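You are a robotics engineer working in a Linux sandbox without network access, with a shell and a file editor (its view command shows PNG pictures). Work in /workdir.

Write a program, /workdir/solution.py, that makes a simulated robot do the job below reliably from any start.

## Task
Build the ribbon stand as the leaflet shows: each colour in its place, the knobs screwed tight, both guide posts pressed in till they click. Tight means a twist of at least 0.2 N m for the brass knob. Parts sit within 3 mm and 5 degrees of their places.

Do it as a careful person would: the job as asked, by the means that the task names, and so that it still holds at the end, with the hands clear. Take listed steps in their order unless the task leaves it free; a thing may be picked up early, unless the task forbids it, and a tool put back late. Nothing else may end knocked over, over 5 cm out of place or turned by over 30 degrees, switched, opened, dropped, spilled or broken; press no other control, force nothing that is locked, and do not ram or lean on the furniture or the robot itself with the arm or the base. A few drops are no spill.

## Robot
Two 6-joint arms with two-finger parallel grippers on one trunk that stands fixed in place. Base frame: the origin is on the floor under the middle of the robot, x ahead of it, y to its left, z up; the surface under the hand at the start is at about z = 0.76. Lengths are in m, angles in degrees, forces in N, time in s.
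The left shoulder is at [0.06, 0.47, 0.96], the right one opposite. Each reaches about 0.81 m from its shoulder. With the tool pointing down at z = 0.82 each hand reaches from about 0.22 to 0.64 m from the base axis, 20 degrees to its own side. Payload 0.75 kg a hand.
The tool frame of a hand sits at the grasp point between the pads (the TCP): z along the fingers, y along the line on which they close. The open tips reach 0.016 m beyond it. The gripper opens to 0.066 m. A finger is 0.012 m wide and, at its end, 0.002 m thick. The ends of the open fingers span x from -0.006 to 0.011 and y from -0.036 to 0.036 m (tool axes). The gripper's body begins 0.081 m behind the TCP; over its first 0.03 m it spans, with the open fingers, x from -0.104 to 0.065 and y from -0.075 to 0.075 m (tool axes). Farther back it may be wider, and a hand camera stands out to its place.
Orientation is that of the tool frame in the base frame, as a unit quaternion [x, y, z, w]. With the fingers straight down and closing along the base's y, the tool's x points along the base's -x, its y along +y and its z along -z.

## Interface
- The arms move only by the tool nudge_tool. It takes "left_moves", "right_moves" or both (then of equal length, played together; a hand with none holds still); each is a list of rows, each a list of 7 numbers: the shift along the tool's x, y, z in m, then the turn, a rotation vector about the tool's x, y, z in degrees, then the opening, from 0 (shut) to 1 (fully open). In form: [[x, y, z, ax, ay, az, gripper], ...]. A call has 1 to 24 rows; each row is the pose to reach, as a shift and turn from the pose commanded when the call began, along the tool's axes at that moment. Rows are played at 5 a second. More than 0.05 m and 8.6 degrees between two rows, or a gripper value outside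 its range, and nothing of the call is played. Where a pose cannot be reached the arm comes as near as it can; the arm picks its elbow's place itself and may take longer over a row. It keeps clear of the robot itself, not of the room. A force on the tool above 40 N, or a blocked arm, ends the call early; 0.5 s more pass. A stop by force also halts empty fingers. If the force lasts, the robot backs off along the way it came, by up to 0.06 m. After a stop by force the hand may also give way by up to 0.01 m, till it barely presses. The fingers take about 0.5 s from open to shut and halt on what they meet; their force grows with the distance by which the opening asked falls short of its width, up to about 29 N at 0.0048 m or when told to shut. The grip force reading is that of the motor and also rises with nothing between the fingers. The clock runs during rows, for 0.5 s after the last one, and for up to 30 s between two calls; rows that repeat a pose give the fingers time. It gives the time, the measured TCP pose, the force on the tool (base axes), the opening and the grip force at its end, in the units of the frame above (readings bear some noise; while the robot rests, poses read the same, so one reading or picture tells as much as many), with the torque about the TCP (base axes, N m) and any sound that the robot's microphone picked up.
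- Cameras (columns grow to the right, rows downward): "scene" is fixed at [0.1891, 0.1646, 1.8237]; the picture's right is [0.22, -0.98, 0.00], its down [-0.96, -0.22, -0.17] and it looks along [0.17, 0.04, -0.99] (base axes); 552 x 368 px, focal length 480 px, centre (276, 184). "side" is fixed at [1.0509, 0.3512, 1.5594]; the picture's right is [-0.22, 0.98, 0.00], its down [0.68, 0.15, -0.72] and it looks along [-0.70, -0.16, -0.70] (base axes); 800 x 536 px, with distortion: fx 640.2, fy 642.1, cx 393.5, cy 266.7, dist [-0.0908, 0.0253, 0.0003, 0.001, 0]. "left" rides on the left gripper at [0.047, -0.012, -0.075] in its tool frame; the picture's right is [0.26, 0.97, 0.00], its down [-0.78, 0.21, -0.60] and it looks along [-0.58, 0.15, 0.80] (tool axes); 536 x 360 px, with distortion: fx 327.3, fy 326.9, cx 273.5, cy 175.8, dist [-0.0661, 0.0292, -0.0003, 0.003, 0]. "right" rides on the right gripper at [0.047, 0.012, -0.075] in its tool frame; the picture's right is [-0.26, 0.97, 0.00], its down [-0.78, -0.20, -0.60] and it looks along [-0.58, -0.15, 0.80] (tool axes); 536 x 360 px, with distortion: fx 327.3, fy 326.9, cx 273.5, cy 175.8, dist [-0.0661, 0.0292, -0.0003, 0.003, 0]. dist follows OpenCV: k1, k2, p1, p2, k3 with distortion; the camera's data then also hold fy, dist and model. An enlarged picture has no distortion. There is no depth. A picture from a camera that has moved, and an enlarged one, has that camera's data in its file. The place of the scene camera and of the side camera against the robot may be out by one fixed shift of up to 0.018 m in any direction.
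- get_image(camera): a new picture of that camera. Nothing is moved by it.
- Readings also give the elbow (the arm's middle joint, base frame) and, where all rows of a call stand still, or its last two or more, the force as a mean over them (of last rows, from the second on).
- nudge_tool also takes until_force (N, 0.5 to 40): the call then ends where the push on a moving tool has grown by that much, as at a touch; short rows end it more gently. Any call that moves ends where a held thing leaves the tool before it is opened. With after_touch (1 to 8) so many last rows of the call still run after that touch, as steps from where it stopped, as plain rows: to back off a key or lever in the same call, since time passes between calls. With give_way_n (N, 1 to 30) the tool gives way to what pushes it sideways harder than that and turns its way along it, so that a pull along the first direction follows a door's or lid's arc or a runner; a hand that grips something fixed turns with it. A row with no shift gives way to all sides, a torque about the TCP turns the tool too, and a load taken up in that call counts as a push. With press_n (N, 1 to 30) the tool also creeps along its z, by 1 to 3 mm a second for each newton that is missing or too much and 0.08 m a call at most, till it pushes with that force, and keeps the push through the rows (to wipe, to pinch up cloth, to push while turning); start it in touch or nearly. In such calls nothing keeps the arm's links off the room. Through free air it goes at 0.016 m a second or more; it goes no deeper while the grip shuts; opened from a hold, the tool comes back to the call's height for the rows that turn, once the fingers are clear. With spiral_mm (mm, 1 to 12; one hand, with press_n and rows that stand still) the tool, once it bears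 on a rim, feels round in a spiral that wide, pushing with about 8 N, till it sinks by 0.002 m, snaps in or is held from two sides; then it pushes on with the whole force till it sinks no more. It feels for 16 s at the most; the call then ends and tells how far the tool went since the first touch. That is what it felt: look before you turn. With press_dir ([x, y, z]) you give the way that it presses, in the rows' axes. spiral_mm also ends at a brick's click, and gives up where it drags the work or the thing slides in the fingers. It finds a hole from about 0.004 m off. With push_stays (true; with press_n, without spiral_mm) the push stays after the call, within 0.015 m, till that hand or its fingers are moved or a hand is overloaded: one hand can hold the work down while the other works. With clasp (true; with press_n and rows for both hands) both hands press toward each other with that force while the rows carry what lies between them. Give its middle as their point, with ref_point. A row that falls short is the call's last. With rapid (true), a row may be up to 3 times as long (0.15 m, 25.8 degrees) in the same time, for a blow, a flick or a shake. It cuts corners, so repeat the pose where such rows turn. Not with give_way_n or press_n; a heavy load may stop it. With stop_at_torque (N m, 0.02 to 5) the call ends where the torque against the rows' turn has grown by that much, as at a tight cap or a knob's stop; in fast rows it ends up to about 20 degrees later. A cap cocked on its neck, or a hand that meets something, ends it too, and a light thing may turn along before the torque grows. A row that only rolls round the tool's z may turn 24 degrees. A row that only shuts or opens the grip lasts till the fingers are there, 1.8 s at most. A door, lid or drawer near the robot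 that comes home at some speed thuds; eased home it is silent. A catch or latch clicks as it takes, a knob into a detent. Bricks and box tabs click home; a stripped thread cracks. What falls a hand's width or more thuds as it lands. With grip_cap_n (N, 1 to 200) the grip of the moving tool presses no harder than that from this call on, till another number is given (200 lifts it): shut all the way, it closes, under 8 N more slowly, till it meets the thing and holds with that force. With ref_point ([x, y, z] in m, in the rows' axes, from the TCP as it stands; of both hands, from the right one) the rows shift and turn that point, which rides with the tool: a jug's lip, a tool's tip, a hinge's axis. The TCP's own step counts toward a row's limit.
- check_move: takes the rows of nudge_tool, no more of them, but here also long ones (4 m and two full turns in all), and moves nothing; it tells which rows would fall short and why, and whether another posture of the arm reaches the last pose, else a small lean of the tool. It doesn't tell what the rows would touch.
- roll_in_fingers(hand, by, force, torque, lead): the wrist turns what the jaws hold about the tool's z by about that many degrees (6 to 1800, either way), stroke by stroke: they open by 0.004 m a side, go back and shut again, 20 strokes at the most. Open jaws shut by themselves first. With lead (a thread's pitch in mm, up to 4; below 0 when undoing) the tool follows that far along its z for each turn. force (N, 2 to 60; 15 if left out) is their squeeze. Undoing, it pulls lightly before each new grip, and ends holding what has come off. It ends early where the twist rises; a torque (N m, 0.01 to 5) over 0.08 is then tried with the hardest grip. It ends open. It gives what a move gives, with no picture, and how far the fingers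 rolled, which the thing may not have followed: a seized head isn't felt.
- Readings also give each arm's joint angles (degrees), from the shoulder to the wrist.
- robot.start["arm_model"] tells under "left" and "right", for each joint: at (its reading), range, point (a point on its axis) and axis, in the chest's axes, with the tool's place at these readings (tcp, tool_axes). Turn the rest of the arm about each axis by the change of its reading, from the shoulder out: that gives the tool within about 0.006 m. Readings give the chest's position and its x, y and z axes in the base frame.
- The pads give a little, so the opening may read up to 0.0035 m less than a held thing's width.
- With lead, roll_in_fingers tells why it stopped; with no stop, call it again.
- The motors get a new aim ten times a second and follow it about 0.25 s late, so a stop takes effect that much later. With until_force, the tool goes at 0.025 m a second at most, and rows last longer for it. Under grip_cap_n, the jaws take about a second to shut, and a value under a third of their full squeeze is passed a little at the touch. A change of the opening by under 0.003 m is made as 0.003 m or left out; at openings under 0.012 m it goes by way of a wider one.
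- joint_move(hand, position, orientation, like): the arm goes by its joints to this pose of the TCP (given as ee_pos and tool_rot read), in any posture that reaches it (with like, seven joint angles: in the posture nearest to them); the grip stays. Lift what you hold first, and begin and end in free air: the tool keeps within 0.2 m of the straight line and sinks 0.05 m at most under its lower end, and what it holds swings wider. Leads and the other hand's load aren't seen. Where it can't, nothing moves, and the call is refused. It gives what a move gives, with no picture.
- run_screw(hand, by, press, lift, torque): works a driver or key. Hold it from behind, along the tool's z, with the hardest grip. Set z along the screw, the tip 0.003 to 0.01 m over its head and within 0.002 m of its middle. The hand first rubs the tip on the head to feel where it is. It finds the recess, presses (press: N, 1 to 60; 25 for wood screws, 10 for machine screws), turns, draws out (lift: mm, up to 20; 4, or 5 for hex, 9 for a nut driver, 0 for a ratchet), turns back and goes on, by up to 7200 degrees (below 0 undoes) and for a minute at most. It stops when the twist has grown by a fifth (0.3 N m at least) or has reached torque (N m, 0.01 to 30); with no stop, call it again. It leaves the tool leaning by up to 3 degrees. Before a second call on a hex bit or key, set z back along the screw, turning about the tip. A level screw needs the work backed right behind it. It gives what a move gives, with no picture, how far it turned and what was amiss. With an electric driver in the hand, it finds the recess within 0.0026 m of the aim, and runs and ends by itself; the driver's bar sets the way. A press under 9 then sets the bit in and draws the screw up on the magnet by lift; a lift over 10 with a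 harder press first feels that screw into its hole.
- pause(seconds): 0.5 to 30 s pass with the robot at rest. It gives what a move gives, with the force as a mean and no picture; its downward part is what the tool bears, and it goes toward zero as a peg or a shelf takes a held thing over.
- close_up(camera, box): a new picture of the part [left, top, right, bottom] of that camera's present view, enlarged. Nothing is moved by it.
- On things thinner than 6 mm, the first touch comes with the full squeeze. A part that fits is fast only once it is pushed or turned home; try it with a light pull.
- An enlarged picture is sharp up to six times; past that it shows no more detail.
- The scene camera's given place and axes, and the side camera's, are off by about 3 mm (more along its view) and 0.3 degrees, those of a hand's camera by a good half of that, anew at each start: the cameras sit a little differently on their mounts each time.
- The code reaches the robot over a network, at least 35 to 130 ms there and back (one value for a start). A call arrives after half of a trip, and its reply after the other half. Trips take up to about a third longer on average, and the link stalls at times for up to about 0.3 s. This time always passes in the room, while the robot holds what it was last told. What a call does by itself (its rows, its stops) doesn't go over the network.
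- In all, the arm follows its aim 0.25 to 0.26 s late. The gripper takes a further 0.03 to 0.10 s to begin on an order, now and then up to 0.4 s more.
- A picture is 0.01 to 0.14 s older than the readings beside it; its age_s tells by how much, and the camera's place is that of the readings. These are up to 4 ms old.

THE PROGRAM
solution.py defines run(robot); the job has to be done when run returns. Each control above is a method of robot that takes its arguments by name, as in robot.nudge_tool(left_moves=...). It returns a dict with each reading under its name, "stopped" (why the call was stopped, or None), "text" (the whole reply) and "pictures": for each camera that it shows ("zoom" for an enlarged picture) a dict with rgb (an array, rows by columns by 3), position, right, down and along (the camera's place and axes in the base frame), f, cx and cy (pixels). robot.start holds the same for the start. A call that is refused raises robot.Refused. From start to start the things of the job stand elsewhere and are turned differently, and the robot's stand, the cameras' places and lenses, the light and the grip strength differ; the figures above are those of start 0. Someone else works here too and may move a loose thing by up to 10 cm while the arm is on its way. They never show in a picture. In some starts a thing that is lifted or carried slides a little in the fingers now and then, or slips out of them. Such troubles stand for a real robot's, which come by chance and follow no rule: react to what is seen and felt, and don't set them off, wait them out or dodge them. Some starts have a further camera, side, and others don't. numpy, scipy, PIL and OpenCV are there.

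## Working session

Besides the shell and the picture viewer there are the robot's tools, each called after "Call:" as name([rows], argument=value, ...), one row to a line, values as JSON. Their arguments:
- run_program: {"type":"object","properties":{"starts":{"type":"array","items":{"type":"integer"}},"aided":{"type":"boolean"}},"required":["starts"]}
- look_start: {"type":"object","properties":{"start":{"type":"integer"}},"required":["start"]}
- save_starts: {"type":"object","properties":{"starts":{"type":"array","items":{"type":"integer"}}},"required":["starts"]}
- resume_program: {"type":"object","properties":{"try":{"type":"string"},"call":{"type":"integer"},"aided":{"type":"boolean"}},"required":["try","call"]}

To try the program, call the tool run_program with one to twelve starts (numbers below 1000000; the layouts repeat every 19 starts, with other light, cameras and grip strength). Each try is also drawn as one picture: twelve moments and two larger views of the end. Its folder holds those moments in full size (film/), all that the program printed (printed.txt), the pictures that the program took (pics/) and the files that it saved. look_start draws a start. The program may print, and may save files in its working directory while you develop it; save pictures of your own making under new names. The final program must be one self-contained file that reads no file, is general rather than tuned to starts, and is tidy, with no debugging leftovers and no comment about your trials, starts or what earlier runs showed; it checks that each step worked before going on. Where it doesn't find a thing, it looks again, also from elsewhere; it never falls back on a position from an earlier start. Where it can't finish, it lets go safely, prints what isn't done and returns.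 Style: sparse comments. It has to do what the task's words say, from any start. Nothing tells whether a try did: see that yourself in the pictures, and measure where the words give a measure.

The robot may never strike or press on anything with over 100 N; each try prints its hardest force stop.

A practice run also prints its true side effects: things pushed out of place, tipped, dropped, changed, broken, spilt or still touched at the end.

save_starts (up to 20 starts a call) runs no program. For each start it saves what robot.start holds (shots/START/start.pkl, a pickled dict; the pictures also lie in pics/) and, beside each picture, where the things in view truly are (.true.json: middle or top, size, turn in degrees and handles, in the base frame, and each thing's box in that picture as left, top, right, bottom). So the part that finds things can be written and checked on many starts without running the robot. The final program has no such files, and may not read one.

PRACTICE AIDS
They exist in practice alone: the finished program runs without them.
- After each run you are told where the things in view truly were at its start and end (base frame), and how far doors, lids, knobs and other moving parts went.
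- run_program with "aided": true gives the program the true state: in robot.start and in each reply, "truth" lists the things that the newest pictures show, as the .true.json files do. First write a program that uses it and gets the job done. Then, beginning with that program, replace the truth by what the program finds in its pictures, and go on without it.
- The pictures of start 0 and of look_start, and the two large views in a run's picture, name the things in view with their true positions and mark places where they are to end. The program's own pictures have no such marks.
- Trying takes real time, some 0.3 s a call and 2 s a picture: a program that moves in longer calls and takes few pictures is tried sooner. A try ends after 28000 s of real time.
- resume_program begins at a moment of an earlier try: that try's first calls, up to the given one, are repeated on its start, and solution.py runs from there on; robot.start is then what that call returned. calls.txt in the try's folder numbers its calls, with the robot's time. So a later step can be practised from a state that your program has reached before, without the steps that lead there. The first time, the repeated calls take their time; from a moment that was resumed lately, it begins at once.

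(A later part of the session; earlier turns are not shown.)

Call:
run_program(starts=[190,191,192,193,194,195,196,197,198,199], aided=true)

```text
start 190: the program ran to its end; ended at 135 s after 92 calls; force stops 0; side effects: none; picture: runs/010_start190/film.png
truly, at the start (base frame, m): ribbon stand base middle [0.463, 0.148, 0.808], turned -10.0 degrees; spacer ring middle [0.454, 0.573, 0.773], turned -92.0 degrees; wide red reel middle [0.378, 0.485, 0.782], turned -92.0 degrees; narrow white reel middle [0.527, -0.033, 0.776], turned 90.0 degrees; spacer ring middle [0.375, 0.558, 0.773], turned -1.0 degrees; wide yellow reel middle [0.376, 0.395, 0.782], turned -92.0 degrees; narrow purple reel middle [0.348, -0.069, 0.776], turned -81.0 degrees; spacer ring middle [0.438, 0.346, 0.773], turned 91.0 degrees; wide green reel middle [0.37, 0.622, 0.782], turned 78.0 degrees; narrow blue reel middle [0.438, -0.026, 0.776], turned -14.0 degrees; top bar middle [0.508, 0.481, 0.781], turned -92.0 degrees; brass knob middle [0.361, -0.146, 0.778], turned -81.0 degrees; brass knob middle [0.403, -0.123, 0.778], turned 26.0 degrees; brass knob middle [0.493, -0.16, 0.778], turned 132.0 degrees; guide post middle [0.448, -0.124, 0.776], turned 0.0 degrees; guide post middle [0.333, -0.198, 0.774], turned -171.0 degrees
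truly, at the end (base frame, m): ribbon stand base middle [0.463, 0.148, 0.808], turned -10.0 degrees; spacer ring middle [0.454, 0.573, 0.773], turned -92.0 degrees; wide red reel middle [0.378, 0.485, 0.782], turned -92.0 degrees; narrow white reel middle [0.527, -0.033, 0.776], turned 90.0 degrees; spacer ring middle [0.375, 0.558, 0.773], turned -1.0 degrees; wide yellow reel middle [0.376, 0.395, 0.782], turned -92.0 degrees; narrow purple reel middle [0.348, -0.069, 0.776], turned -81.0 degrees; spacer ring middle [0.438, 0.346, 0.773], turned 91.0 degrees; wide green reel middle [0.37, 0.622, 0.782], turned 78.0 degrees; narrow blue reel middle [0.438, -0.026, 0.776], turned -14.0 degrees; top bar middle [0.508, 0.481, 0.781], turned -92.0 degrees; brass knob middle [0.361, -0.146, 0.778], turned -81.0 degrees; brass knob middle [0.403, -0.123, 0.778], turned 26.0 degrees; brass knob middle [0.493, -0.16, 0.778], turned 132.0 degrees; guide post middle [0.448, -0.124, 0.776], turned 0.0 degrees; guide post middle [0.333, -0.198, 0.774], turned -171.0 degrees

start 191: the program ran to its end; ended at 133 s after 90 calls; force stops 0; side effects: none; picture: runs/010_start191/film.png
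truly, at the start (base frame, m): ribbon stand base middle [0.512, 0.196, 0.808], turned 42.0 degrees; spacer ring middle [0.464, 0.595, 0.773], turned -159.0 degrees; wide red reel middle [0.391, 0.574, 0.782], turned -19.0 degrees; narrow white reel middle [0.553, -0.009, 0.776], turned -30.0 degrees; spacer ring middle [0.535, 0.67, 0.772], turned -13.0 degrees; wide yellow reel middle [0.411, 0.475, 0.782], turned 140.0 degrees; narrow purple reel middle [0.391, 0.013, 0.776], turned 79.0 degrees; spacer ring middle [0.392, 0.383, 0.772], turned 40.0 degrees; wide green reel middle [0.448, 0.721, 0.774], turned 138.0 degrees; narrow blue reel middle [0.588, -0.138, 0.776], turned -73.0 degrees; top bar middle [0.557, 0.524, 0.781], turned -89.0 degrees; brass knob middle [0.494, -0.18, 0.77], turned 20.0 degrees; brass knob middle [0.469, -0.053, 0.778], turned 137.0 degrees; brass knob middle [0.422, -0.168, 0.778], turned -127.0 degrees; guide post middle [0.397, -0.077, 0.775], turned -147.0 degrees; guide post middle [0.43, -0.115, 0.776], turned -177.0 degrees
truly, at the end (base frame, m): ribbon stand base middle [0.512, 0.196, 0.808], turned 42.0 degrees; spacer ring middle [0.464, 0.595, 0.773], turned -159.0 degrees; wide red reel middle [0.391, 0.574, 0.782], turned -19.0 degrees; narrow white reel middle [0.553, -0.009, 0.776], turned -30.0 degrees; spacer ring middle [0.535, 0.67, 0.772], turned -13.0 degrees; wide yellow reel middle [0.411, 0.475, 0.782], turned 140.0 degrees; narrow purple reel middle [0.391, 0.013, 0.776], turned 79.0 degrees; spacer ring middle [0.392, 0.383, 0.772], turned 40.0 degrees; wide green reel middle [0.448, 0.721, 0.774], turned 138.0 degrees; narrow blue reel middle [0.588, -0.138, 0.776], turned -73.0 degrees; top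 bar middle [0.557, 0.524, 0.781], turned -89.0 degrees; brass knob middle [0.494, -0.18, 0.77], turned 20.0 degrees; brass knob middle [0.469, -0.053, 0.778], turned 137.0 degrees; brass knob middle [0.422, -0.168, 0.778], turned -127.0 degrees; guide post middle [0.397, -0.077, 0.775], turned -147.0 degrees; guide post middle [0.43, -0.115, 0.776], turned -177.0 degrees

start 192: the program ran to its end; ended at 133 s after 89 calls; force stops 0; side effects: none; picture: runs/010_start192/film.png
truly, at the start (base frame, m): ribbon stand base middle [0.405, 0.278, 0.808], turned 172.0 degrees; spacer ring middle [0.395, 0.618, 0.773], turned 71.0 degrees; wide red reel middle [0.318, 0.608, 0.782], turned -90.0 degrees; narrow white reel middle [0.507, 0.086, 0.776], turned 35.0 degrees; spacer ring middle [0.39, 0.8, 0.765], turned 166.0 degrees; wide yellow reel middle [0.271, 0.741, 0.781], turned -125.0 degrees; narrow purple reel middle [0.341, -0.076, 0.775], turned -144.0 degrees; spacer ring middle [0.401, 0.476, 0.773], turned 47.0 degrees; wide green reel middle [0.362, 0.687, 0.782], turned -90.0 degrees; narrow blue reel middle [0.4, 0.094, 0.776], turned -90.0 degrees; top bar middle [0.448, 0.608, 0.781], turned -90.0 degrees; brass knob middle [0.286, 0.038, 0.778], turned 148.0 degrees; brass knob middle [0.317, 0.111, 0.778], turned 28.0 degrees; brass knob middle [0.339, 0.058, 0.778], turned -136.0 degrees; guide post middle [0.435, -0.01, 0.776], turned 66.0 degrees; guide post middle [0.473, -0.117, 0.768], turned 97.0 degrees
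truly, at the end (base frame, m): ribbon stand base middle [0.405, 0.278, 0.808], turned 172.0 degrees; spacer ring middle [0.395, 0.618, 0.773], turned 71.0 degrees; wide red reel middle [0.318, 0.608, 0.782], turned -90.0 degrees; narrow white reel middle [0.507, 0.086, 0.776], turned 35.0 degrees; spacer ring middle [0.39, 0.8, 0.765], turned 166.0 degrees; wide yellow reel middle [0.271, 0.741, 0.781], turned -125.0 degrees; narrow purple reel middle [0.341, -0.076, 0.775], turned -144.0 degrees; spacer ring middle [0.401, 0.476, 0.773], turned 47.0 degrees; wide green reel middle [0.362, 0.687, 0.782], turned -90.0 degrees; narrow blue reel middle [0.4, 0.094, 0.776], turned -90.0 degrees; top bar middle [0.448, 0.608, 0.781], turned -90.0 degrees; brass knob middle [0.286, 0.038, 0.778], turned 148.0 degrees; brass knob middle [0.317, 0.111, 0.778], turned 28.0 degrees; brass knob middle [0.339, 0.058, 0.778], turned -136.0 degrees; guide post middle [0.435, -0.01, 0.776], turned 66.0 degrees; guide post middle [0.473, -0.117, 0.768], turned 97.0 degrees

start 193: the program ran to its end; ended at 133 s after 88 calls; force stops 0; side effects: none; picture: runs/010_start193/film.png
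truly, at the start (base frame, m): ribbon stand base middle [0.397, 0.167, 0.808], turned 153.0 degrees; spacer ring middle [0.352, 0.656, 0.765], turned -57.0 degrees; wide red reel middle [0.305, 0.442, 0.782], turned 11.0 degrees; narrow white reel middle [0.483, -0.091, 0.776], turned -80.0 degrees; spacer ring middle [0.396, 0.443, 0.773], turned -67.0 degrees; wide yellow reel middle [0.289, 0.336, 0.782], turned 102.0 degrees; narrow purple reel middle [0.287, -0.057, 0.776], turned 100.0 degrees; spacer ring middle [0.379, 0.327, 0.771], turned 68.0 degrees; wide green reel middle [0.362, 0.556, 0.782], turned -98.0 degrees; narrow blue reel middle [0.393, -0.064, 0.776], turned -78.0 degrees; top bar middle [0.444, 0.475, 0.781], turned -90.0 degrees; brass knob middle [0.479, -0.018, 0.778], turned -51.0 degrees; brass knob middle [0.418, -0.221, 0.778], turned 54.0 degrees; brass knob middle [0.334, -0.214, 0.778], turned -149.0 degrees; guide post middle [0.362, -0.122, 0.776], turned -172.0 degrees; guide post middle [0.47, -0.153, 0.776], turned -140.0 degrees
truly, at the end (base frame, m): ribbon stand base middle [0.397, 0.167, 0.808], turned 153.0 degrees; spacer ring middle [0.352, 0.656, 0.765], turned -57.0 degrees; wide red reel middle [0.305, 0.442, 0.782], turned 11.0 degrees; narrow white reel middle [0.483, -0.091, 0.776], turned -80.0 degrees; spacer ring middle [0.396, 0.443, 0.773], turned -67.0 degrees; wide yellow reel middle [0.289, 0.336, 0.782], turned 102.0 degrees; narrow purple reel middle [0.287, -0.057, 0.776], turned 100.0 degrees; spacer ring middle [0.379, 0.327, 0.771], turned 68.0 degrees; wide green reel middle [0.362, 0.556, 0.782], turned -98.0 degrees; narrow blue reel middle [0.393, -0.064, 0.776], turned -78.0 degrees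; top bar middle [0.444, 0.475, 0.781], turned -90.0 degrees; brass knob middle [0.479, -0.018, 0.778], turned -51.0 degrees; brass knob middle [0.418, -0.221, 0.778], turned 54.0 degrees; brass knob middle [0.334, -0.214, 0.778], turned -149.0 degrees; guide post middle [0.362, -0.122, 0.776], turned -172.0 degrees; guide post middle [0.47, -0.153, 0.776], turned -140.0 degrees

start 194: the program ran to its end; ended at 134 s after 91 calls; force stops 0; side effects: none; picture: runs/010_start194/film.png
truly, at the start (base frame, m): ribbon stand base middle [0.404, 0.23, 0.808], turned -33.0 degrees; spacer ring middle [0.335, 0.616, 0.773], turned -126.0 degrees; wide red reel middle [0.305, 0.706, 0.774], turned -28.0 degrees; narrow white reel middle [0.48, -0.006, 0.776], turned -90.0 degrees; spacer ring middle [0.358, 0.542, 0.773], turned -73.0 degrees; wide yellow reel middle [0.304, 0.461, 0.782], turned 31.0 degrees; narrow purple reel middle [0.296, 0.021, 0.776], turned 158.0 degrees; spacer ring middle [0.379, 0.485, 0.773], turned -85.0 degrees; wide green reel middle [0.391, 0.725, 0.774], turned 92.0 degrees; narrow blue reel middle [0.4, -0.006, 0.776], turned -90.0 degrees; top bar middle [0.444, 0.525, 0.781], turned -90.0 degrees; brass knob middle [0.29, -0.079, 0.778], turned -66.0 degrees; brass knob middle [0.407, -0.118, 0.778], turned -113.0 degrees; brass knob middle [0.484, -0.139, 0.778], turned -13.0 degrees; guide post middle [0.392, -0.163, 0.775], turned -21.0 degrees; guide post middle [0.27, -0.145, 0.771], turned -106.0 degrees
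truly, at the end (base frame, m): ribbon stand base middle [0.404, 0.23, 0.808], turned -33.0 degrees; spacer ring middle [0.335, 0.616, 0.773], turned -126.0 degrees; wide red reel middle [0.305, 0.706, 0.774], turned -28.0 degrees; narrow white reel middle [0.48, -0.006, 0.776], turned -90.0 degrees; spacer ring middle [0.358, 0.542, 0.773], turned -73.0 degrees; wide yellow reel middle [0.304, 0.461, 0.782], turned 31.0 degrees; narrow purple reel middle [0.296, 0.021, 0.776], turned 158.0 degrees; spacer ring middle [0.379, 0.485, 0.773], turned -85.0 degrees; wide green reel middle [0.391, 0.725, 0.774], turned 92.0 degrees; narrow blue reel middle [0.4, -0.006, 0.776], turned -90.0 degrees; top bar middle [0.444, 0.525, 0.781], turned -90.0 degrees; brass knob middle [0.29, -0.079, 0.778], turned -66.0 degrees; brass knob middle [0.407, -0.118, 0.778], turned -113.0 degrees; brass knob middle [0.484, -0.139, 0.778], turned -13.0 degrees; guide post middle [0.392, -0.163, 0.775], turned -21.0 degrees; guide post middle [0.27, -0.145, 0.771], turned -106.0 degrees

start 195: the program ran to its end; ended at 134 s after 89 calls; force stops 0; side effects: none; picture: runs/010_start195/film.png
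truly, at the start (base frame, m): ribbon stand base middle [0.451, 0.204, 0.808], turned -21.0 degrees; spacer ring middle [0.47, 0.706, 0.765], turned -79.0 degrees; wide red reel middle [0.335, 0.486, 0.782], turned -137.0 degrees; narrow white reel middle [0.532, -0.006, 0.776], turned -98.0 degrees; spacer ring middle [0.434, 0.494, 0.773], turned -16.0 degrees; wide yellow reel middle [0.331, 0.378, 0.781], turned 36.0 degrees; narrow purple reel middle [0.36, 0.038, 0.776], turned 147.0 degrees; spacer ring middle [0.472, 0.377, 0.771], turned -115.0 degrees; wide green reel middle [0.354, 0.634, 0.782], turned 51.0 degrees; narrow blue reel middle [0.453, 0.005, 0.776], turned -98.0 degrees; top bar middle [0.494, 0.525, 0.781], turned -90.0 degrees; brass knob middle [0.432, -0.143, 0.778], turned -156.0 degrees; brass knob middle [0.344, -0.116, 0.778], turned -42.0 degrees; brass knob middle [0.522, -0.142, 0.778], turned -158.0 degrees; guide post middle [0.389, -0.122, 0.797], turned -98.0 degrees; guide post middle [0.368, -0.058, 0.776], turned -8.0 degrees
truly, at the end (base frame, m): ribbon stand base middle [0.451, 0.204, 0.808], turned -21.0 degrees; spacer ring middle [0.47, 0.706, 0.765], turned -79.0 degrees; wide red reel middle [0.335, 0.486, 0.782], turned -137.0 degrees; narrow white reel middle [0.532, -0.006, 0.776], turned -98.0 degrees; spacer ring middle [0.434, 0.494, 0.773], turned -16.0 degrees; wide yellow reel middle [0.331, 0.378, 0.781], turned 36.0 degrees; narrow purple reel middle [0.36, 0.038, 0.776], turned 147.0 degrees; spacer ring middle [0.472, 0.377, 0.771], turned -115.0 degrees; wide green reel middle [0.354, 0.634, 0.782], turned 51.0 degrees; narrow blue reel middle [0.453, 0.005, 0.776], turned -98.0 degrees; top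 bar middle [0.494, 0.525, 0.781], turned -90.0 degrees; brass knob middle [0.432, -0.143, 0.778], turned -156.0 degrees; brass knob middle [0.344, -0.116, 0.778], turned -42.0 degrees; brass knob middle [0.522, -0.142, 0.778], turned -158.0 degrees; guide post middle [0.389, -0.122, 0.797], turned -98.0 degrees; guide post middle [0.368, -0.058, 0.776], turned -8.0 degrees

start 196: the program ran to its end; ended at 135 s after 89 calls; force stops 0; side effects: none; picture: runs/010_start196/film.png
truly, at the start (base frame, m): ribbon stand base middle [0.474, 0.204, 0.808], turned -85.0 degrees; spacer ring middle [0.342, 0.697, 0.765], turned -18.0 degrees; wide red reel middle [0.308, 0.562, 0.782], turned -102.0 degrees; narrow white reel middle [0.297, -0.113, 0.776], turned 80.0 degrees; spacer ring middle [0.37, 0.488, 0.773], turned -41.0 degrees; wide yellow reel middle [0.293, 0.399, 0.782], turned -169.0 degrees; narrow purple reel middle [0.408, 0.005, 0.776], turned 175.0 degrees; spacer ring middle [0.446, 0.375, 0.77], turned 59.0 degrees; wide green reel middle [0.45, 0.719, 0.774], turned 1.0 degrees; narrow blue reel middle [0.52, -0.013, 0.775], turned -134.0 degrees; top bar middle [0.444, 0.525, 0.781], turned -90.0 degrees; brass knob middle [0.408, -0.138, 0.778], turned 87.0 degrees; brass knob middle [0.463, -0.179, 0.77], turned -60.0 degrees; brass knob middle [0.349, -0.021, 0.778], turned 83.0 degrees; guide post middle [0.398, -0.062, 0.776], turned 71.0 degrees; guide post middle [0.424, -0.093, 0.776], turned 80.0 degrees
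truly, at the end (base frame, m): ribbon stand base middle [0.474, 0.204, 0.808], turned -85.0 degrees; spacer ring middle [0.342, 0.697, 0.765], turned -18.0 degrees; wide red reel middle [0.308, 0.562, 0.782], turned -102.0 degrees; narrow white reel middle [0.297, -0.113, 0.776], turned 80.0 degrees; spacer ring middle [0.37, 0.488, 0.773], turned -41.0 degrees; wide yellow reel middle [0.293, 0.399, 0.782], turned -169.0 degrees; narrow purple reel middle [0.408, 0.005, 0.776], turned 175.0 degrees; spacer ring middle [0.446, 0.375, 0.77], turned 59.0 degrees; wide green reel middle [0.45, 0.719, 0.774], turned 1.0 degrees; narrow blue reel middle [0.52, -0.013, 0.775], turned -134.0 degrees; top bar middle [0.444, 0.525, 0.781], turned -90.0 degrees; brass knob middle [0.408, -0.138, 0.778], turned 87.0 degrees; brass knob middle [0.463, -0.179, 0.77], turned -60.0 degrees; brass knob middle [0.349, -0.021, 0.778], turned 83.0 degrees; guide post middle [0.398, -0.062, 0.776], turned 71.0 degrees; guide post middle [0.424, -0.093, 0.776], turned 80.0 degrees

start 197: the program ran to its end; ended at 134 s after 88 calls; force stops 0; side effects: none; picture: runs/010_start197/film.png
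truly, at the start (base frame, m): ribbon stand base middle [0.379, 0.075, 0.808], turned -178.0 degrees; spacer ring middle [0.291, 0.669, 0.765], turned -179.0 degrees; wide red reel middle [0.314, 0.475, 0.782], turned -90.0 degrees; narrow white reel middle [0.495, -0.063, 0.776], turned -28.0 degrees; spacer ring middle [0.388, 0.475, 0.773], turned -90.0 degrees; wide yellow reel middle [0.308, 0.326, 0.781], turned 75.0 degrees; narrow purple reel middle [0.31, -0.061, 0.776], turned -89.0 degrees; spacer ring middle [0.47, 0.326, 0.77], turned 84.0 degrees; wide green reel middle [0.437, 0.675, 0.774], turned 85.0 degrees; narrow blue reel middle [0.39, -0.06, 0.776], turned -89.0 degrees; top bar middle [0.444, 0.475, 0.781], turned -90.0 degrees; brass knob middle [0.311, -0.139, 0.778], turned -89.0 degrees; brass knob middle [0.393, -0.209, 0.778], turned -14.0 degrees; brass knob middle [0.295, -0.218, 0.778], turned -110.0 degrees; guide post middle [0.375, -0.143, 0.776], turned -16.0 degrees; guide post middle [0.426, -0.129, 0.776], turned -75.0 degrees
truly, at the end (base frame, m): ribbon stand base middle [0.379, 0.075, 0.808], turned -178.0 degrees; spacer ring middle [0.291, 0.669, 0.765], turned -179.0 degrees; wide red reel middle [0.314, 0.475, 0.782], turned -90.0 degrees; narrow white reel middle [0.495, -0.063, 0.776], turned -28.0 degrees; spacer ring middle [0.388, 0.475, 0.773], turned -90.0 degrees; wide yellow reel middle [0.308, 0.326, 0.781], turned 75.0 degrees; narrow purple reel middle [0.31, -0.061, 0.776], turned -89.0 degrees; spacer ring middle [0.47, 0.326, 0.77], turned 84.0 degrees; wide green reel middle [0.437, 0.675, 0.774], turned 85.0 degrees; narrow blue reel middle [0.39, -0.06, 0.776], turned -89.0 degrees; top bar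 middle [0.444, 0.475, 0.781], turned -90.0 degrees; brass knob middle [0.311, -0.139, 0.778], turned -89.0 degrees; brass knob middle [0.393, -0.209, 0.778], turned -14.0 degrees; brass knob middle [0.295, -0.218, 0.778], turned -110.0 degrees; guide post middle [0.375, -0.143, 0.776], turned -16.0 degrees; guide post middle [0.426, -0.129, 0.776], turned -75.0 degrees

start 198: the program ran to its end; ended at 132 s after 89 calls; force stops 0; side effects: none; picture: runs/010_start198/film.png
truly, at the start (base frame, m): ribbon stand base middle [0.412, 0.252, 0.808], turned 170.0 degrees; spacer ring middle [0.406, 0.608, 0.773], turned -150.0 degrees; wide red reel middle [0.432, 0.757, 0.774], turned -133.0 degrees; narrow white reel middle [0.497, 0.074, 0.776], turned -147.0 degrees; spacer ring middle [0.36, 0.552, 0.773], turned -32.0 degrees; wide yellow reel middle [0.32, 0.445, 0.782], turned 153.0 degrees; narrow purple reel middle [0.29, 0.075, 0.776], turned -101.0 degrees; spacer ring middle [0.401, 0.447, 0.773], turned -147.0 degrees; wide green reel middle [0.328, 0.683, 0.782], turned 66.0 degrees; narrow blue reel middle [0.377, -0.023, 0.776], turned -105.0 degrees; top bar middle [0.465, 0.546, 0.781], turned -96.0 degrees; brass knob middle [0.286, -0.129, 0.77], turned 85.0 degrees; brass knob middle [0.363, -0.086, 0.778], turned 20.0 degrees; brass knob middle [0.446, -0.003, 0.778], turned 108.0 degrees; guide post middle [0.258, -0.03, 0.773], turned -158.0 degrees; guide post middle [0.316, -0.047, 0.776], turned 49.0 degrees
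truly, at the end (base frame, m): ribbon stand base middle [0.412, 0.252, 0.808], turned 170.0 degrees; spacer ring middle [0.406, 0.608, 0.773], turned -150.0 degrees; wide red reel middle [0.432, 0.757, 0.774], turned -133.0 degrees; narrow white reel middle [0.497, 0.074, 0.776], turned -147.0 degrees; spacer ring middle [0.36, 0.552, 0.773], turned -32.0 degrees; wide yellow reel middle [0.32, 0.445, 0.782], turned 153.0 degrees; narrow purple reel middle [0.29, 0.075, 0.776], turned -101.0 degrees; spacer ring middle [0.401, 0.447, 0.773], turned -147.0 degrees; wide green reel middle [0.328, 0.683, 0.782], turned 66.0 degrees; narrow blue reel middle [0.377, -0.023, 0.776], turned -105.0 degrees; top bar middle [0.465, 0.546, 0.781], turned -96.0 degrees; brass knob middle [0.286, -0.129, 0.77], turned 85.0 degrees; brass knob middle [0.363, -0.086, 0.778], turned 20.0 degrees; brass knob middle [0.446, -0.003, 0.778], turned 108.0 degrees; guide post middle [0.258, -0.03, 0.773], turned -158.0 degrees; guide post middle [0.316, -0.047, 0.776], turned 49.0 degrees

start 199: the program ran to its end; ended at 131 s after 87 calls; force stops 0; side effects: none; picture: runs/010_start199/film.png
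truly, at the start (base frame, m): ribbon stand base middle [0.464, 0.151, 0.808], turned 30.0 degrees; spacer ring middle [0.438, 0.565, 0.773], turned -90.0 degrees; wide red reel middle [0.488, 0.64, 0.779], turned -44.0 degrees; narrow white reel middle [0.513, -0.057, 0.776], turned -112.0 degrees; spacer ring middle [0.373, 0.674, 0.765], turned 86.0 degrees; wide yellow reel middle [0.392, 0.331, 0.782], turned -44.0 degrees; narrow purple reel middle [0.342, -0.057, 0.775], turned -109.0 degrees; spacer ring middle [0.447, 0.412, 0.773], turned -5.0 degrees; wide green reel middle [0.375, 0.522, 0.782], turned 88.0 degrees; narrow blue reel middle [0.428, -0.065, 0.776], turned -10.0 degrees; top bar middle [0.494, 0.475, 0.781], turned -90.0 degrees; brass knob middle [0.373, -0.168, 0.778], turned 62.0 degrees; brass knob middle [0.477, -0.181, 0.778], turned 45.0 degrees; brass knob middle [0.533, -0.195, 0.778], turned 5.0 degrees; guide post middle [0.342, -0.26, 0.768], turned 79.0 degrees; guide post middle [0.33, -0.124, 0.771], turned -152.0 degrees
truly, at the end (base frame, m): ribbon stand base middle [0.464, 0.151, 0.808], turned 30.0 degrees; spacer ring middle [0.438, 0.565, 0.773], turned -90.0 degrees; wide red reel middle [0.488, 0.64, 0.779], turned -44.0 degrees; narrow white reel middle [0.513, -0.057, 0.776], turned -112.0 degrees; spacer ring middle [0.373, 0.674, 0.765], turned 86.0 degrees; wide yellow reel middle [0.392, 0.331, 0.782], turned -44.0 degrees; narrow purple reel middle [0.342, -0.057, 0.775], turned -109.0 degrees; spacer ring middle [0.447, 0.412, 0.773], turned -5.0 degrees; wide green reel middle [0.375, 0.522, 0.782], turned 88.0 degrees; narrow blue reel middle [0.428, -0.065, 0.776], turned -10.0 degrees; top bar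 middle [0.494, 0.475, 0.781], turned -90.0 degrees; brass knob middle [0.373, -0.168, 0.778], turned 62.0 degrees; brass knob middle [0.477, -0.181, 0.778], turned 45.0 degrees; brass knob middle [0.533, -0.195, 0.778], turned 5.0 degrees; guide post middle [0.342, -0.26, 0.768], turned 79.0 degrees; guide post middle [0.33, -0.124, 0.771], turned -152.0 degrees
```

Call:
run_program(starts=[200,201,202,203,204,205,206,207,208], aided=true)

```text
start 200: the program ran to its end; ended at 133 s after 89 calls; force stops 0; side effects: none; picture: runs/011_start200/film.png
truly, at the start (base frame, m): ribbon stand base middle [0.41, 0.215, 0.808], turned 22.0 degrees; spacer ring middle [0.446, 0.701, 0.765], turned -77.0 degrees; wide red reel middle [0.339, 0.506, 0.782], turned -154.0 degrees; narrow white reel middle [0.49, 0.017, 0.776], turned -57.0 degrees; spacer ring middle [0.339, 0.687, 0.765], turned -102.0 degrees; wide yellow reel middle [0.3, 0.411, 0.782], turned 176.0 degrees; narrow purple reel middle [0.294, 0.022, 0.776], turned 149.0 degrees; spacer ring middle [0.389, 0.411, 0.773], turned -66.0 degrees; wide green reel middle [0.303, 0.577, 0.782], turned -82.0 degrees; narrow blue reel middle [0.399, -0.045, 0.776], turned 91.0 degrees; top bar middle [0.445, 0.506, 0.781], turned -82.0 degrees; brass knob middle [0.408, -0.132, 0.778], turned -88.0 degrees; brass knob middle [0.29, -0.114, 0.778], turned -175.0 degrees; brass knob middle [0.481, -0.05, 0.778], turned -179.0 degrees; guide post middle [0.446, -0.108, 0.776], turned 170.0 degrees; guide post middle [0.316, -0.16, 0.775], turned -107.0 degrees
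truly, at the end (base frame, m): ribbon stand base middle [0.41, 0.215, 0.808], turned 22.0 degrees; spacer ring middle [0.446, 0.701, 0.765], turned -77.0 degrees; wide red reel middle [0.339, 0.506, 0.782], turned -154.0 degrees; narrow white reel middle [0.49, 0.017, 0.776], turned -57.0 degrees; spacer ring middle [0.339, 0.687, 0.765], turned -102.0 degrees; wide yellow reel middle [0.3, 0.411, 0.782], turned 176.0 degrees; narrow purple reel middle [0.294, 0.022, 0.776], turned 149.0 degrees; spacer ring middle [0.389, 0.411, 0.773], turned -66.0 degrees; wide green reel middle [0.303, 0.577, 0.782], turned -82.0 degrees; narrow blue reel middle [0.399, -0.045, 0.776], turned 91.0 degrees; top bar middle [0.445, 0.506, 0.781], turned -82.0 degrees; brass knob middle [0.408, -0.132, 0.778], turned -88.0 degrees; brass knob middle [0.29, -0.114, 0.778], turned -175.0 degrees; brass knob middle [0.481, -0.05, 0.778], turned -179.0 degrees; guide post middle [0.446, -0.108, 0.776], turned 170.0 degrees; guide post middle [0.316, -0.16, 0.775], turned -107.0 degrees

start 201: the program ran to its end; ended at 132 s after 89 calls; force stops 0; side effects: none; picture: runs/011_start201/film.png
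truly, at the start (base frame, m): ribbon stand base middle [0.401, 0.195, 0.808], turned -138.0 degrees; spacer ring middle [0.389, 0.596, 0.773], turned 81.0 degrees; wide red reel middle [0.311, 0.62, 0.782], turned 6.0 degrees; narrow white reel middle [0.387, -0.178, 0.774], turned -61.0 degrees; spacer ring middle [0.475, 0.688, 0.771], turned 85.0 degrees; wide yellow reel middle [0.377, 0.46, 0.782], turned 22.0 degrees; narrow purple reel middle [0.279, 0.005, 0.775], turned -22.0 degrees; spacer ring middle [0.468, 0.376, 0.765], turned -12.0 degrees; wide green reel middle [0.317, 0.699, 0.779], turned -14.0 degrees; narrow blue reel middle [0.451, 0.011, 0.776], turned 31.0 degrees; top bar middle [0.453, 0.547, 0.781], turned -87.0 degrees; brass knob middle [0.298, -0.067, 0.778], turned 158.0 degrees; brass knob middle [0.365, -0.065, 0.778], turned 118.0 degrees; brass knob middle [0.48, -0.084, 0.778], turned -90.0 degrees; guide post middle [0.461, -0.142, 0.776], turned 75.0 degrees; guide post middle [0.31, -0.163, 0.774], turned -111.0 degrees
truly, at the end (base frame, m): ribbon stand base middle [0.401, 0.195, 0.808], turned -138.0 degrees; spacer ring middle [0.389, 0.596, 0.773], turned 81.0 degrees; wide red reel middle [0.311, 0.62, 0.782], turned 6.0 degrees; narrow white reel middle [0.387, -0.178, 0.774], turned -61.0 degrees; spacer ring middle [0.475, 0.688, 0.771], turned 85.0 degrees; wide yellow reel middle [0.377, 0.46, 0.782], turned 22.0 degrees; narrow purple reel middle [0.279, 0.005, 0.775], turned -22.0 degrees; spacer ring middle [0.468, 0.376, 0.765], turned -12.0 degrees; wide green reel middle [0.317, 0.699, 0.779], turned -14.0 degrees; narrow blue reel middle [0.451, 0.011, 0.776], turned 31.0 degrees; top bar middle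 [0.453, 0.547, 0.781], turned -87.0 degrees; brass knob middle [0.298, -0.067, 0.778], turned 158.0 degrees; brass knob middle [0.365, -0.065, 0.778], turned 118.0 degrees; brass knob middle [0.48, -0.084, 0.778], turned -90.0 degrees; guide post middle [0.461, -0.142, 0.776], turned 75.0 degrees; guide post middle [0.31, -0.163, 0.774], turned -111.0 degrees

start 202: the program ran to its end; ended at 134 s after 89 calls; force stops 0; side effects: none; picture: runs/011_start202/film.png
truly, at the start (base frame, m): ribbon stand base middle [0.392, 0.195, 0.808], turned -57.0 degrees; spacer ring middle [0.37, 0.515, 0.773], turned -121.0 degrees; wide red reel middle [0.342, 0.72, 0.774], turned 171.0 degrees; narrow white reel middle [0.52, -0.01, 0.775], turned 124.0 degrees; spacer ring middle [0.467, 0.664, 0.771], turned -22.0 degrees; wide yellow reel middle [0.32, 0.388, 0.782], turned 162.0 degrees; narrow purple reel middle [0.32, -0.006, 0.776], turned -90.0 degrees; spacer ring middle [0.461, 0.379, 0.771], turned -24.0 degrees; wide green reel middle [0.3, 0.582, 0.782], turned 177.0 degrees; narrow blue reel middle [0.4, -0.006, 0.776], turned -90.0 degrees; top bar middle [0.443, 0.519, 0.781], turned -91.0 degrees; brass knob middle [0.46, -0.184, 0.77], turned -112.0 degrees; brass knob middle [0.296, -0.14, 0.778], turned -49.0 degrees; brass knob middle [0.48, -0.084, 0.778], turned -90.0 degrees; guide post middle [0.423, -0.056, 0.776], turned -12.0 degrees; guide post middle [0.395, -0.134, 0.776], turned 29.0 degrees
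truly, at the end (base frame, m): ribbon stand base middle [0.392, 0.195, 0.808], turned -57.0 degrees; spacer ring middle [0.37, 0.515, 0.773], turned -121.0 degrees; wide red reel middle [0.342, 0.72, 0.774], turned 171.0 degrees; narrow white reel middle [0.52, -0.01, 0.775], turned 124.0 degrees; spacer ring middle [0.467, 0.664, 0.771], turned -22.0 degrees; wide yellow reel middle [0.32, 0.388, 0.782], turned 162.0 degrees; narrow purple reel middle [0.32, -0.006, 0.776], turned -90.0 degrees; spacer ring middle [0.461, 0.379, 0.771], turned -24.0 degrees; wide green reel middle [0.3, 0.582, 0.782], turned 177.0 degrees; narrow blue reel middle [0.4, -0.006, 0.776], turned -90.0 degrees; top bar middle [0.443, 0.519, 0.781], turned -91.0 degrees; brass knob middle [0.46, -0.184, 0.77], turned -112.0 degrees; brass knob middle [0.296, -0.14, 0.778], turned -49.0 degrees; brass knob middle [0.48, -0.084, 0.778], turned -90.0 degrees; guide post middle [0.423, -0.056, 0.776], turned -12.0 degrees; guide post middle [0.395, -0.134, 0.776], turned 29.0 degrees

start 203: the program ran to its end; ended at 133 s after 90 calls; force stops 0; side effects: none; picture: runs/011_start203/film.png
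truly, at the start (base frame, m): ribbon stand base middle [0.472, 0.291, 0.808], turned 25.0 degrees; spacer ring middle [0.507, 0.806, 0.765], turned 127.0 degrees; wide red reel middle [0.342, 0.627, 0.782], turned 0.0 degrees; narrow white reel middle [0.559, 0.125, 0.776], turned -175.0 degrees; spacer ring middle [0.425, 0.713, 0.773], turned 33.0 degrees; wide yellow reel middle [0.363, 0.487, 0.782], turned 7.0 degrees; narrow purple reel middle [0.372, 0.105, 0.776], turned -93.0 degrees; spacer ring middle [0.486, 0.478, 0.771], turned 14.0 degrees; wide green reel middle [0.338, 0.758, 0.782], turned 37.0 degrees; narrow blue reel middle [0.452, 0.101, 0.776], turned -93.0 degrees; top bar middle [0.494, 0.625, 0.781], turned -90.0 degrees; brass knob middle [0.395, 0.038, 0.778], turned 172.0 degrees; brass knob middle [0.525, -0.053, 0.778], turned -18.0 degrees; brass knob middle [0.515, -0.004, 0.778], turned 96.0 degrees; guide post middle [0.46, -0.005, 0.776], turned -168.0 degrees; guide post middle [0.515, 0.071, 0.776], turned -136.0 degrees
truly, at the end (base frame, m): ribbon stand base middle [0.472, 0.291, 0.808], turned 25.0 degrees; spacer ring middle [0.507, 0.806, 0.765], turned 127.0 degrees; wide red reel middle [0.342, 0.627, 0.782], turned 0.0 degrees; narrow white reel middle [0.559, 0.125, 0.776], turned -175.0 degrees; spacer ring middle [0.425, 0.713, 0.773], turned 33.0 degrees; wide yellow reel middle [0.363, 0.487, 0.782], turned 7.0 degrees; narrow purple reel middle [0.372, 0.105, 0.776], turned -93.0 degrees; spacer ring middle [0.486, 0.478, 0.771], turned 14.0 degrees; wide green reel middle [0.338, 0.758, 0.782], turned 37.0 degrees; narrow blue reel middle [0.452, 0.101, 0.776], turned -93.0 degrees; top bar middle [0.494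, 0.625, 0.781], turned -90.0 degrees; brass knob middle [0.395, 0.038, 0.778], turned 172.0 degrees; brass knob middle [0.525, -0.053, 0.778], turned -18.0 degrees; brass knob middle [0.515, -0.004, 0.778], turned 96.0 degrees; guide post middle [0.46, -0.005, 0.776], turned -168.0 degrees; guide post middle [0.515, 0.071, 0.776], turned -136.0 degrees

start 204: the program ran to its end; ended at 131 s after 91 calls; force stops 0; side effects: none; picture: runs/011_start204/film.png
truly, at the start (base frame, m): ribbon stand base middle [0.394, 0.234, 0.808], turned 143.0 degrees; spacer ring middle [0.4, 0.538, 0.773], turned -101.0 degrees; wide red reel middle [0.455, 0.675, 0.781], turned 5.0 degrees; narrow white reel middle [0.508, 0.004, 0.776], turned 96.0 degrees; spacer ring middle [0.289, 0.715, 0.765], turned -86.0 degrees; wide yellow reel middle [0.287, 0.45, 0.781], turned 55.0 degrees; narrow purple reel middle [0.294, 0.028, 0.776], turned -112.0 degrees; spacer ring middle [0.41, 0.433, 0.773], turned -87.0 degrees; wide green reel middle [0.303, 0.61, 0.782], turned -20.0 degrees; narrow blue reel middle [0.4, -0.006, 0.776], turned -90.0 degrees; top bar middle [0.46, 0.526, 0.781], turned -87.0 degrees; brass knob middle [0.298, -0.152, 0.778], turned 22.0 degrees; brass knob middle [0.379, -0.085, 0.778], turned 73.0 degrees; brass knob middle [0.315, -0.094, 0.778], turned 85.0 degrees; guide post middle [0.387, -0.139, 0.776], turned -134.0 degrees; guide post middle [0.475, -0.18, 0.772], turned -104.0 degrees
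truly, at the end (base frame, m): ribbon stand base middle [0.394, 0.234, 0.808], turned 143.0 degrees; spacer ring middle [0.4, 0.538, 0.773], turned -101.0 degrees; wide red reel middle [0.455, 0.675, 0.781], turned 5.0 degrees; narrow white reel middle [0.508, 0.004, 0.776], turned 96.0 degrees; spacer ring middle [0.289, 0.715, 0.765], turned -86.0 degrees; wide yellow reel middle [0.287, 0.45, 0.781], turned 55.0 degrees; narrow purple reel middle [0.294, 0.028, 0.776], turned -112.0 degrees; spacer ring middle [0.41, 0.433, 0.773], turned -87.0 degrees; wide green reel middle [0.303, 0.61, 0.782], turned -20.0 degrees; narrow blue reel middle [0.4, -0.006, 0.776], turned -90.0 degrees; top bar middle [0.46, 0.526, 0.781], turned -87.0 degrees; brass knob middle [0.298, -0.152, 0.778], turned 22.0 degrees; brass knob middle [0.379, -0.085, 0.778], turned 73.0 degrees; brass knob middle [0.315, -0.094, 0.778], turned 85.0 degrees; guide post middle [0.387, -0.139, 0.776], turned -134.0 degrees; guide post middle [0.475, -0.18, 0.772], turned -104.0 degrees

start 205: the program ran to its end; ended at 133 s after 90 calls; force stops 0; side effects: none; picture: runs/011_start205/film.png
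truly, at the start (base frame, m): ribbon stand base middle [0.453, 0.306, 0.808], turned -154.0 degrees; spacer ring middle [0.446, 0.742, 0.772], turned 32.0 degrees; wide red reel middle [0.436, 0.671, 0.782], turned -95.0 degrees; narrow white reel middle [0.572, 0.104, 0.775], turned 124.0 degrees; spacer ring middle [0.423, 0.82, 0.765], turned -115.0 degrees; wide yellow reel middle [0.375, 0.506, 0.782], turned -90.0 degrees; narrow purple reel middle [0.363, 0.137, 0.775], turned -22.0 degrees; spacer ring middle [0.451, 0.478, 0.773], turned -44.0 degrees; wide green reel middle [0.349, 0.678, 0.782], turned -159.0 degrees; narrow blue reel middle [0.467, 0.089, 0.776], turned 44.0 degrees; top bar middle [0.505, 0.596, 0.781], turned -90.0 degrees; brass knob middle [0.346, 0.0, 0.778], turned 120.0 degrees; brass knob middle [0.414, 0.003, 0.778], turned 121.0 degrees; brass knob middle [0.331, -0.078, 0.77], turned -110.0 degrees; guide post middle [0.396, -0.09, 0.768], turned 74.0 degrees; guide post middle [0.532, -0.04, 0.776], turned -156.0 degrees
truly, at the end (base frame, m): ribbon stand base middle [0.453, 0.306, 0.808], turned -154.0 degrees; spacer ring middle [0.446, 0.742, 0.772], turned 32.0 degrees; wide red reel middle [0.436, 0.671, 0.782], turned -95.0 degrees; narrow white reel middle [0.572, 0.104, 0.775], turned 124.0 degrees; spacer ring middle [0.423, 0.82, 0.765], turned -115.0 degrees; wide yellow reel middle [0.375, 0.506, 0.782], turned -90.0 degrees; narrow purple reel middle [0.363, 0.137, 0.775], turned -22.0 degrees; spacer ring middle [0.451, 0.478, 0.773], turned -44.0 degrees; wide green reel middle [0.349, 0.678, 0.782], turned -159.0 degrees; narrow blue reel middle [0.467, 0.089, 0.776], turned 44.0 degrees; top bar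 middle [0.505, 0.596, 0.781], turned -90.0 degrees; brass knob middle [0.346, 0.0, 0.778], turned 120.0 degrees; brass knob middle [0.414, 0.003, 0.778], turned 121.0 degrees; brass knob middle [0.331, -0.078, 0.77], turned -110.0 degrees; guide post middle [0.396, -0.09, 0.768], turned 74.0 degrees; guide post middle [0.532, -0.04, 0.776], turned -156.0 degrees

start 206: the program ran to its end; ended at 134 s after 88 calls; force stops 0; side effects: none; picture: runs/011_start206/film.png
truly, at the start (base frame, m): ribbon stand base middle [0.407, 0.338, 0.808], turned -14.0 degrees; spacer ring middle [0.376, 0.789, 0.765], turned 81.0 degrees; wide red reel middle [0.319, 0.618, 0.782], turned -94.0 degrees; narrow white reel middle [0.481, 0.104, 0.776], turned -99.0 degrees; spacer ring middle [0.469, 0.755, 0.771], turned 123.0 degrees; wide yellow reel middle [0.269, 0.528, 0.781], turned -1.0 degrees; narrow purple reel middle [0.302, 0.138, 0.776], turned -57.0 degrees; spacer ring middle [0.386, 0.566, 0.773], turned 57.0 degrees; wide green reel middle [0.302, 0.755, 0.782], turned -162.0 degrees; narrow blue reel middle [0.402, 0.116, 0.776], turned -99.0 degrees; top bar middle [0.449, 0.609, 0.781], turned -94.0 degrees; brass knob middle [0.359, 0.009, 0.778], turned -127.0 degrees; brass knob middle [0.367, 0.056, 0.778], turned 162.0 degrees; brass knob middle [0.436, 0.022, 0.778], turned -24.0 degrees; guide post middle [0.462, -0.025, 0.776], turned 114.0 degrees; guide post middle [0.356, -0.053, 0.771], turned -116.0 degrees
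truly, at the end (base frame, m): ribbon stand base middle [0.407, 0.338, 0.808], turned -14.0 degrees; spacer ring middle [0.376, 0.789, 0.765], turned 81.0 degrees; wide red reel middle [0.319, 0.618, 0.782], turned -94.0 degrees; narrow white reel middle [0.481, 0.104, 0.776], turned -99.0 degrees; spacer ring middle [0.469, 0.755, 0.771], turned 123.0 degrees; wide yellow reel middle [0.269, 0.528, 0.781], turned -1.0 degrees; narrow purple reel middle [0.302, 0.138, 0.776], turned -57.0 degrees; spacer ring middle [0.386, 0.566, 0.773], turned 57.0 degrees; wide green reel middle [0.302, 0.755, 0.782], turned -162.0 degrees; narrow blue reel middle [0.402, 0.116, 0.776], turned -99.0 degrees; top bar middle [0.449, 0.609, 0.781], turned -94.0 degrees; brass knob middle [0.359, 0.009, 0.778], turned -127.0 degrees; brass knob middle [0.367, 0.056, 0.778], turned 162.0 degrees; brass knob middle [0.436, 0.022, 0.778], turned -24.0 degrees; guide post middle [0.462, -0.025, 0.776], turned 114.0 degrees; guide post middle [0.356, -0.053, 0.771], turned -116.0 degrees

start 207: the program ran to its end; ended at 133 s after 89 calls; force stops 0; side effects: none; picture: runs/011_start207/film.png
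truly, at the start (base frame, m): ribbon stand base middle [0.386, 0.239, 0.808], turned -178.0 degrees; spacer ring middle [0.328, 0.607, 0.773], turned -164.0 degrees; wide red reel middle [0.324, 0.509, 0.782], turned -91.0 degrees; narrow white reel middle [0.515, 0.026, 0.775], turned -67.0 degrees; spacer ring middle [0.421, 0.653, 0.772], turned -128.0 degrees; wide yellow reel middle [0.29, 0.38, 0.782], turned -70.0 degrees; narrow purple reel middle [0.32, -0.006, 0.776], turned -90.0 degrees; spacer ring middle [0.381, 0.383, 0.773], turned -136.0 degrees; wide green reel middle [0.35, 0.713, 0.774], turned -86.0 degrees; narrow blue reel middle [0.4, -0.017, 0.776], turned -118.0 degrees; top bar middle [0.454, 0.508, 0.781], turned -91.0 degrees; brass knob middle [0.313, -0.062, 0.778], turned 83.0 degrees; brass knob middle [0.404, -0.107, 0.778], turned -91.0 degrees; brass knob middle [0.413, -0.178, 0.77], turned 165.0 degrees; guide post middle [0.47, -0.213, 0.768], turned 59.0 degrees; guide post middle [0.338, -0.18, 0.771], turned -53.0 degrees
truly, at the end (base frame, m): ribbon stand base middle [0.386, 0.239, 0.808], turned -178.0 degrees; spacer ring middle [0.328, 0.607, 0.773], turned -164.0 degrees; wide red reel middle [0.324, 0.509, 0.782], turned -91.0 degrees; narrow white reel middle [0.515, 0.026, 0.775], turned -67.0 degrees; spacer ring middle [0.421, 0.653, 0.772], turned -128.0 degrees; wide yellow reel middle [0.29, 0.38, 0.782], turned -70.0 degrees; narrow purple reel middle [0.32, -0.006, 0.776], turned -90.0 degrees; spacer ring middle [0.381, 0.383, 0.773], turned -136.0 degrees; wide green reel middle [0.35, 0.713, 0.774], turned -86.0 degrees; narrow blue reel middle [0.4, -0.017, 0.776], turned -118.0 degrees; top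 bar middle [0.454, 0.508, 0.781], turned -91.0 degrees; brass knob middle [0.313, -0.062, 0.778], turned 83.0 degrees; brass knob middle [0.404, -0.107, 0.778], turned -91.0 degrees; brass knob middle [0.413, -0.178, 0.77], turned 165.0 degrees; guide post middle [0.47, -0.213, 0.768], turned 59.0 degrees; guide post middle [0.338, -0.18, 0.771], turned -53.0 degrees

start 208: the program ran to its end; ended at 137 s after 88 calls; force stops 0; side effects: none; picture: runs/011_start208/film.png
truly, at the start (base frame, m): ribbon stand base middle [0.418, 0.205, 0.808], turned 162.0 degrees; spacer ring middle [0.346, 0.534, 0.773], turned -116.0 degrees; wide red reel middle [0.313, 0.622, 0.782], turned 45.0 degrees; narrow white reel middle [0.498, 0.033, 0.775], turned -107.0 degrees; spacer ring middle [0.298, 0.707, 0.765], turned -148.0 degrees; wide yellow reel middle [0.344, 0.461, 0.782], turned 2.0 degrees; narrow purple reel middle [0.32, -0.006, 0.776], turned -90.0 degrees; spacer ring middle [0.385, 0.392, 0.773], turned 112.0 degrees; wide green reel middle [0.412, 0.717, 0.774], turned 165.0 degrees; narrow blue reel middle [0.4, -0.006, 0.776], turned -90.0 degrees; top bar middle [0.452, 0.517, 0.781], turned -92.0 degrees; brass knob middle [0.344, -0.094, 0.778], turned 56.0 degrees; brass knob middle [0.302, -0.151, 0.778], turned -133.0 degrees; brass knob middle [0.48, -0.084, 0.778], turned -90.0 degrees; guide post middle [0.475, -0.176, 0.773], turned -147.0 degrees; guide post middle [0.377, -0.192, 0.768], turned 124.0 degrees
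truly, at the end (base frame, m): ribbon stand base middle [0.418, 0.205, 0.808], turned 162.0 degrees; spacer ring middle [0.346, 0.534, 0.773], turned -116.0 degrees; wide red reel middle [0.313, 0.622, 0.782], turned 45.0 degrees; narrow white reel middle [0.498, 0.033, 0.775], turned -107.0 degrees; spacer ring middle [0.298, 0.707, 0.765], turned -148.0 degrees; wide yellow reel middle [0.344, 0.461, 0.782], turned 2.0 degrees; narrow purple reel middle [0.32, -0.006, 0.776], turned -90.0 degrees; spacer ring middle [0.385, 0.392, 0.773], turned 112.0 degrees; wide green reel middle [0.412, 0.717, 0.774], turned 165.0 degrees; narrow blue reel middle [0.4, -0.006, 0.776], turned -90.0 degrees; top bar middle [0.452, 0.517, 0.781], turned -92.0 degrees; brass knob middle [0.344, -0.094, 0.778], turned 56.0 degrees; brass knob middle [0.302, -0.151, 0.778], turned -133.0 degrees; brass knob middle [0.48, -0.084, 0.778], turned -90.0 degrees; guide post middle [0.475, -0.176, 0.773], turned -147.0 degrees; guide post middle [0.377, -0.192, 0.768], turned 124.0 degrees
```

```bash
cd /workdir; ls -la runs/010_start190; grep -l unreach runs/01*/printed.txt
```

```text
total 13960
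drwxr-xr-x  4 agent agent     4096 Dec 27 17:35 .
drwxr-xr-x 30 agent agent     4096 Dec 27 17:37 ..
-rw-r--r--  1 agent agent     1756 Jan  1  1970 calls.txt
-rw-r--r--  1 agent agent 12735703 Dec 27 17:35 data.pkl
drwxr-xr-x  2 agent agent     4096 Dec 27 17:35 film
-rw-r--r--  1 agent agent  1510680 Jan  1  1970 film.png
drwxr-xr-x  2 agent agent     4096 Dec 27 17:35 pics
-rw-r--r--  1 agent agent        0 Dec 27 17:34 printed.txt
-rw-r--r--  1 agent agent    22526 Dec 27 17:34 solution.py
```

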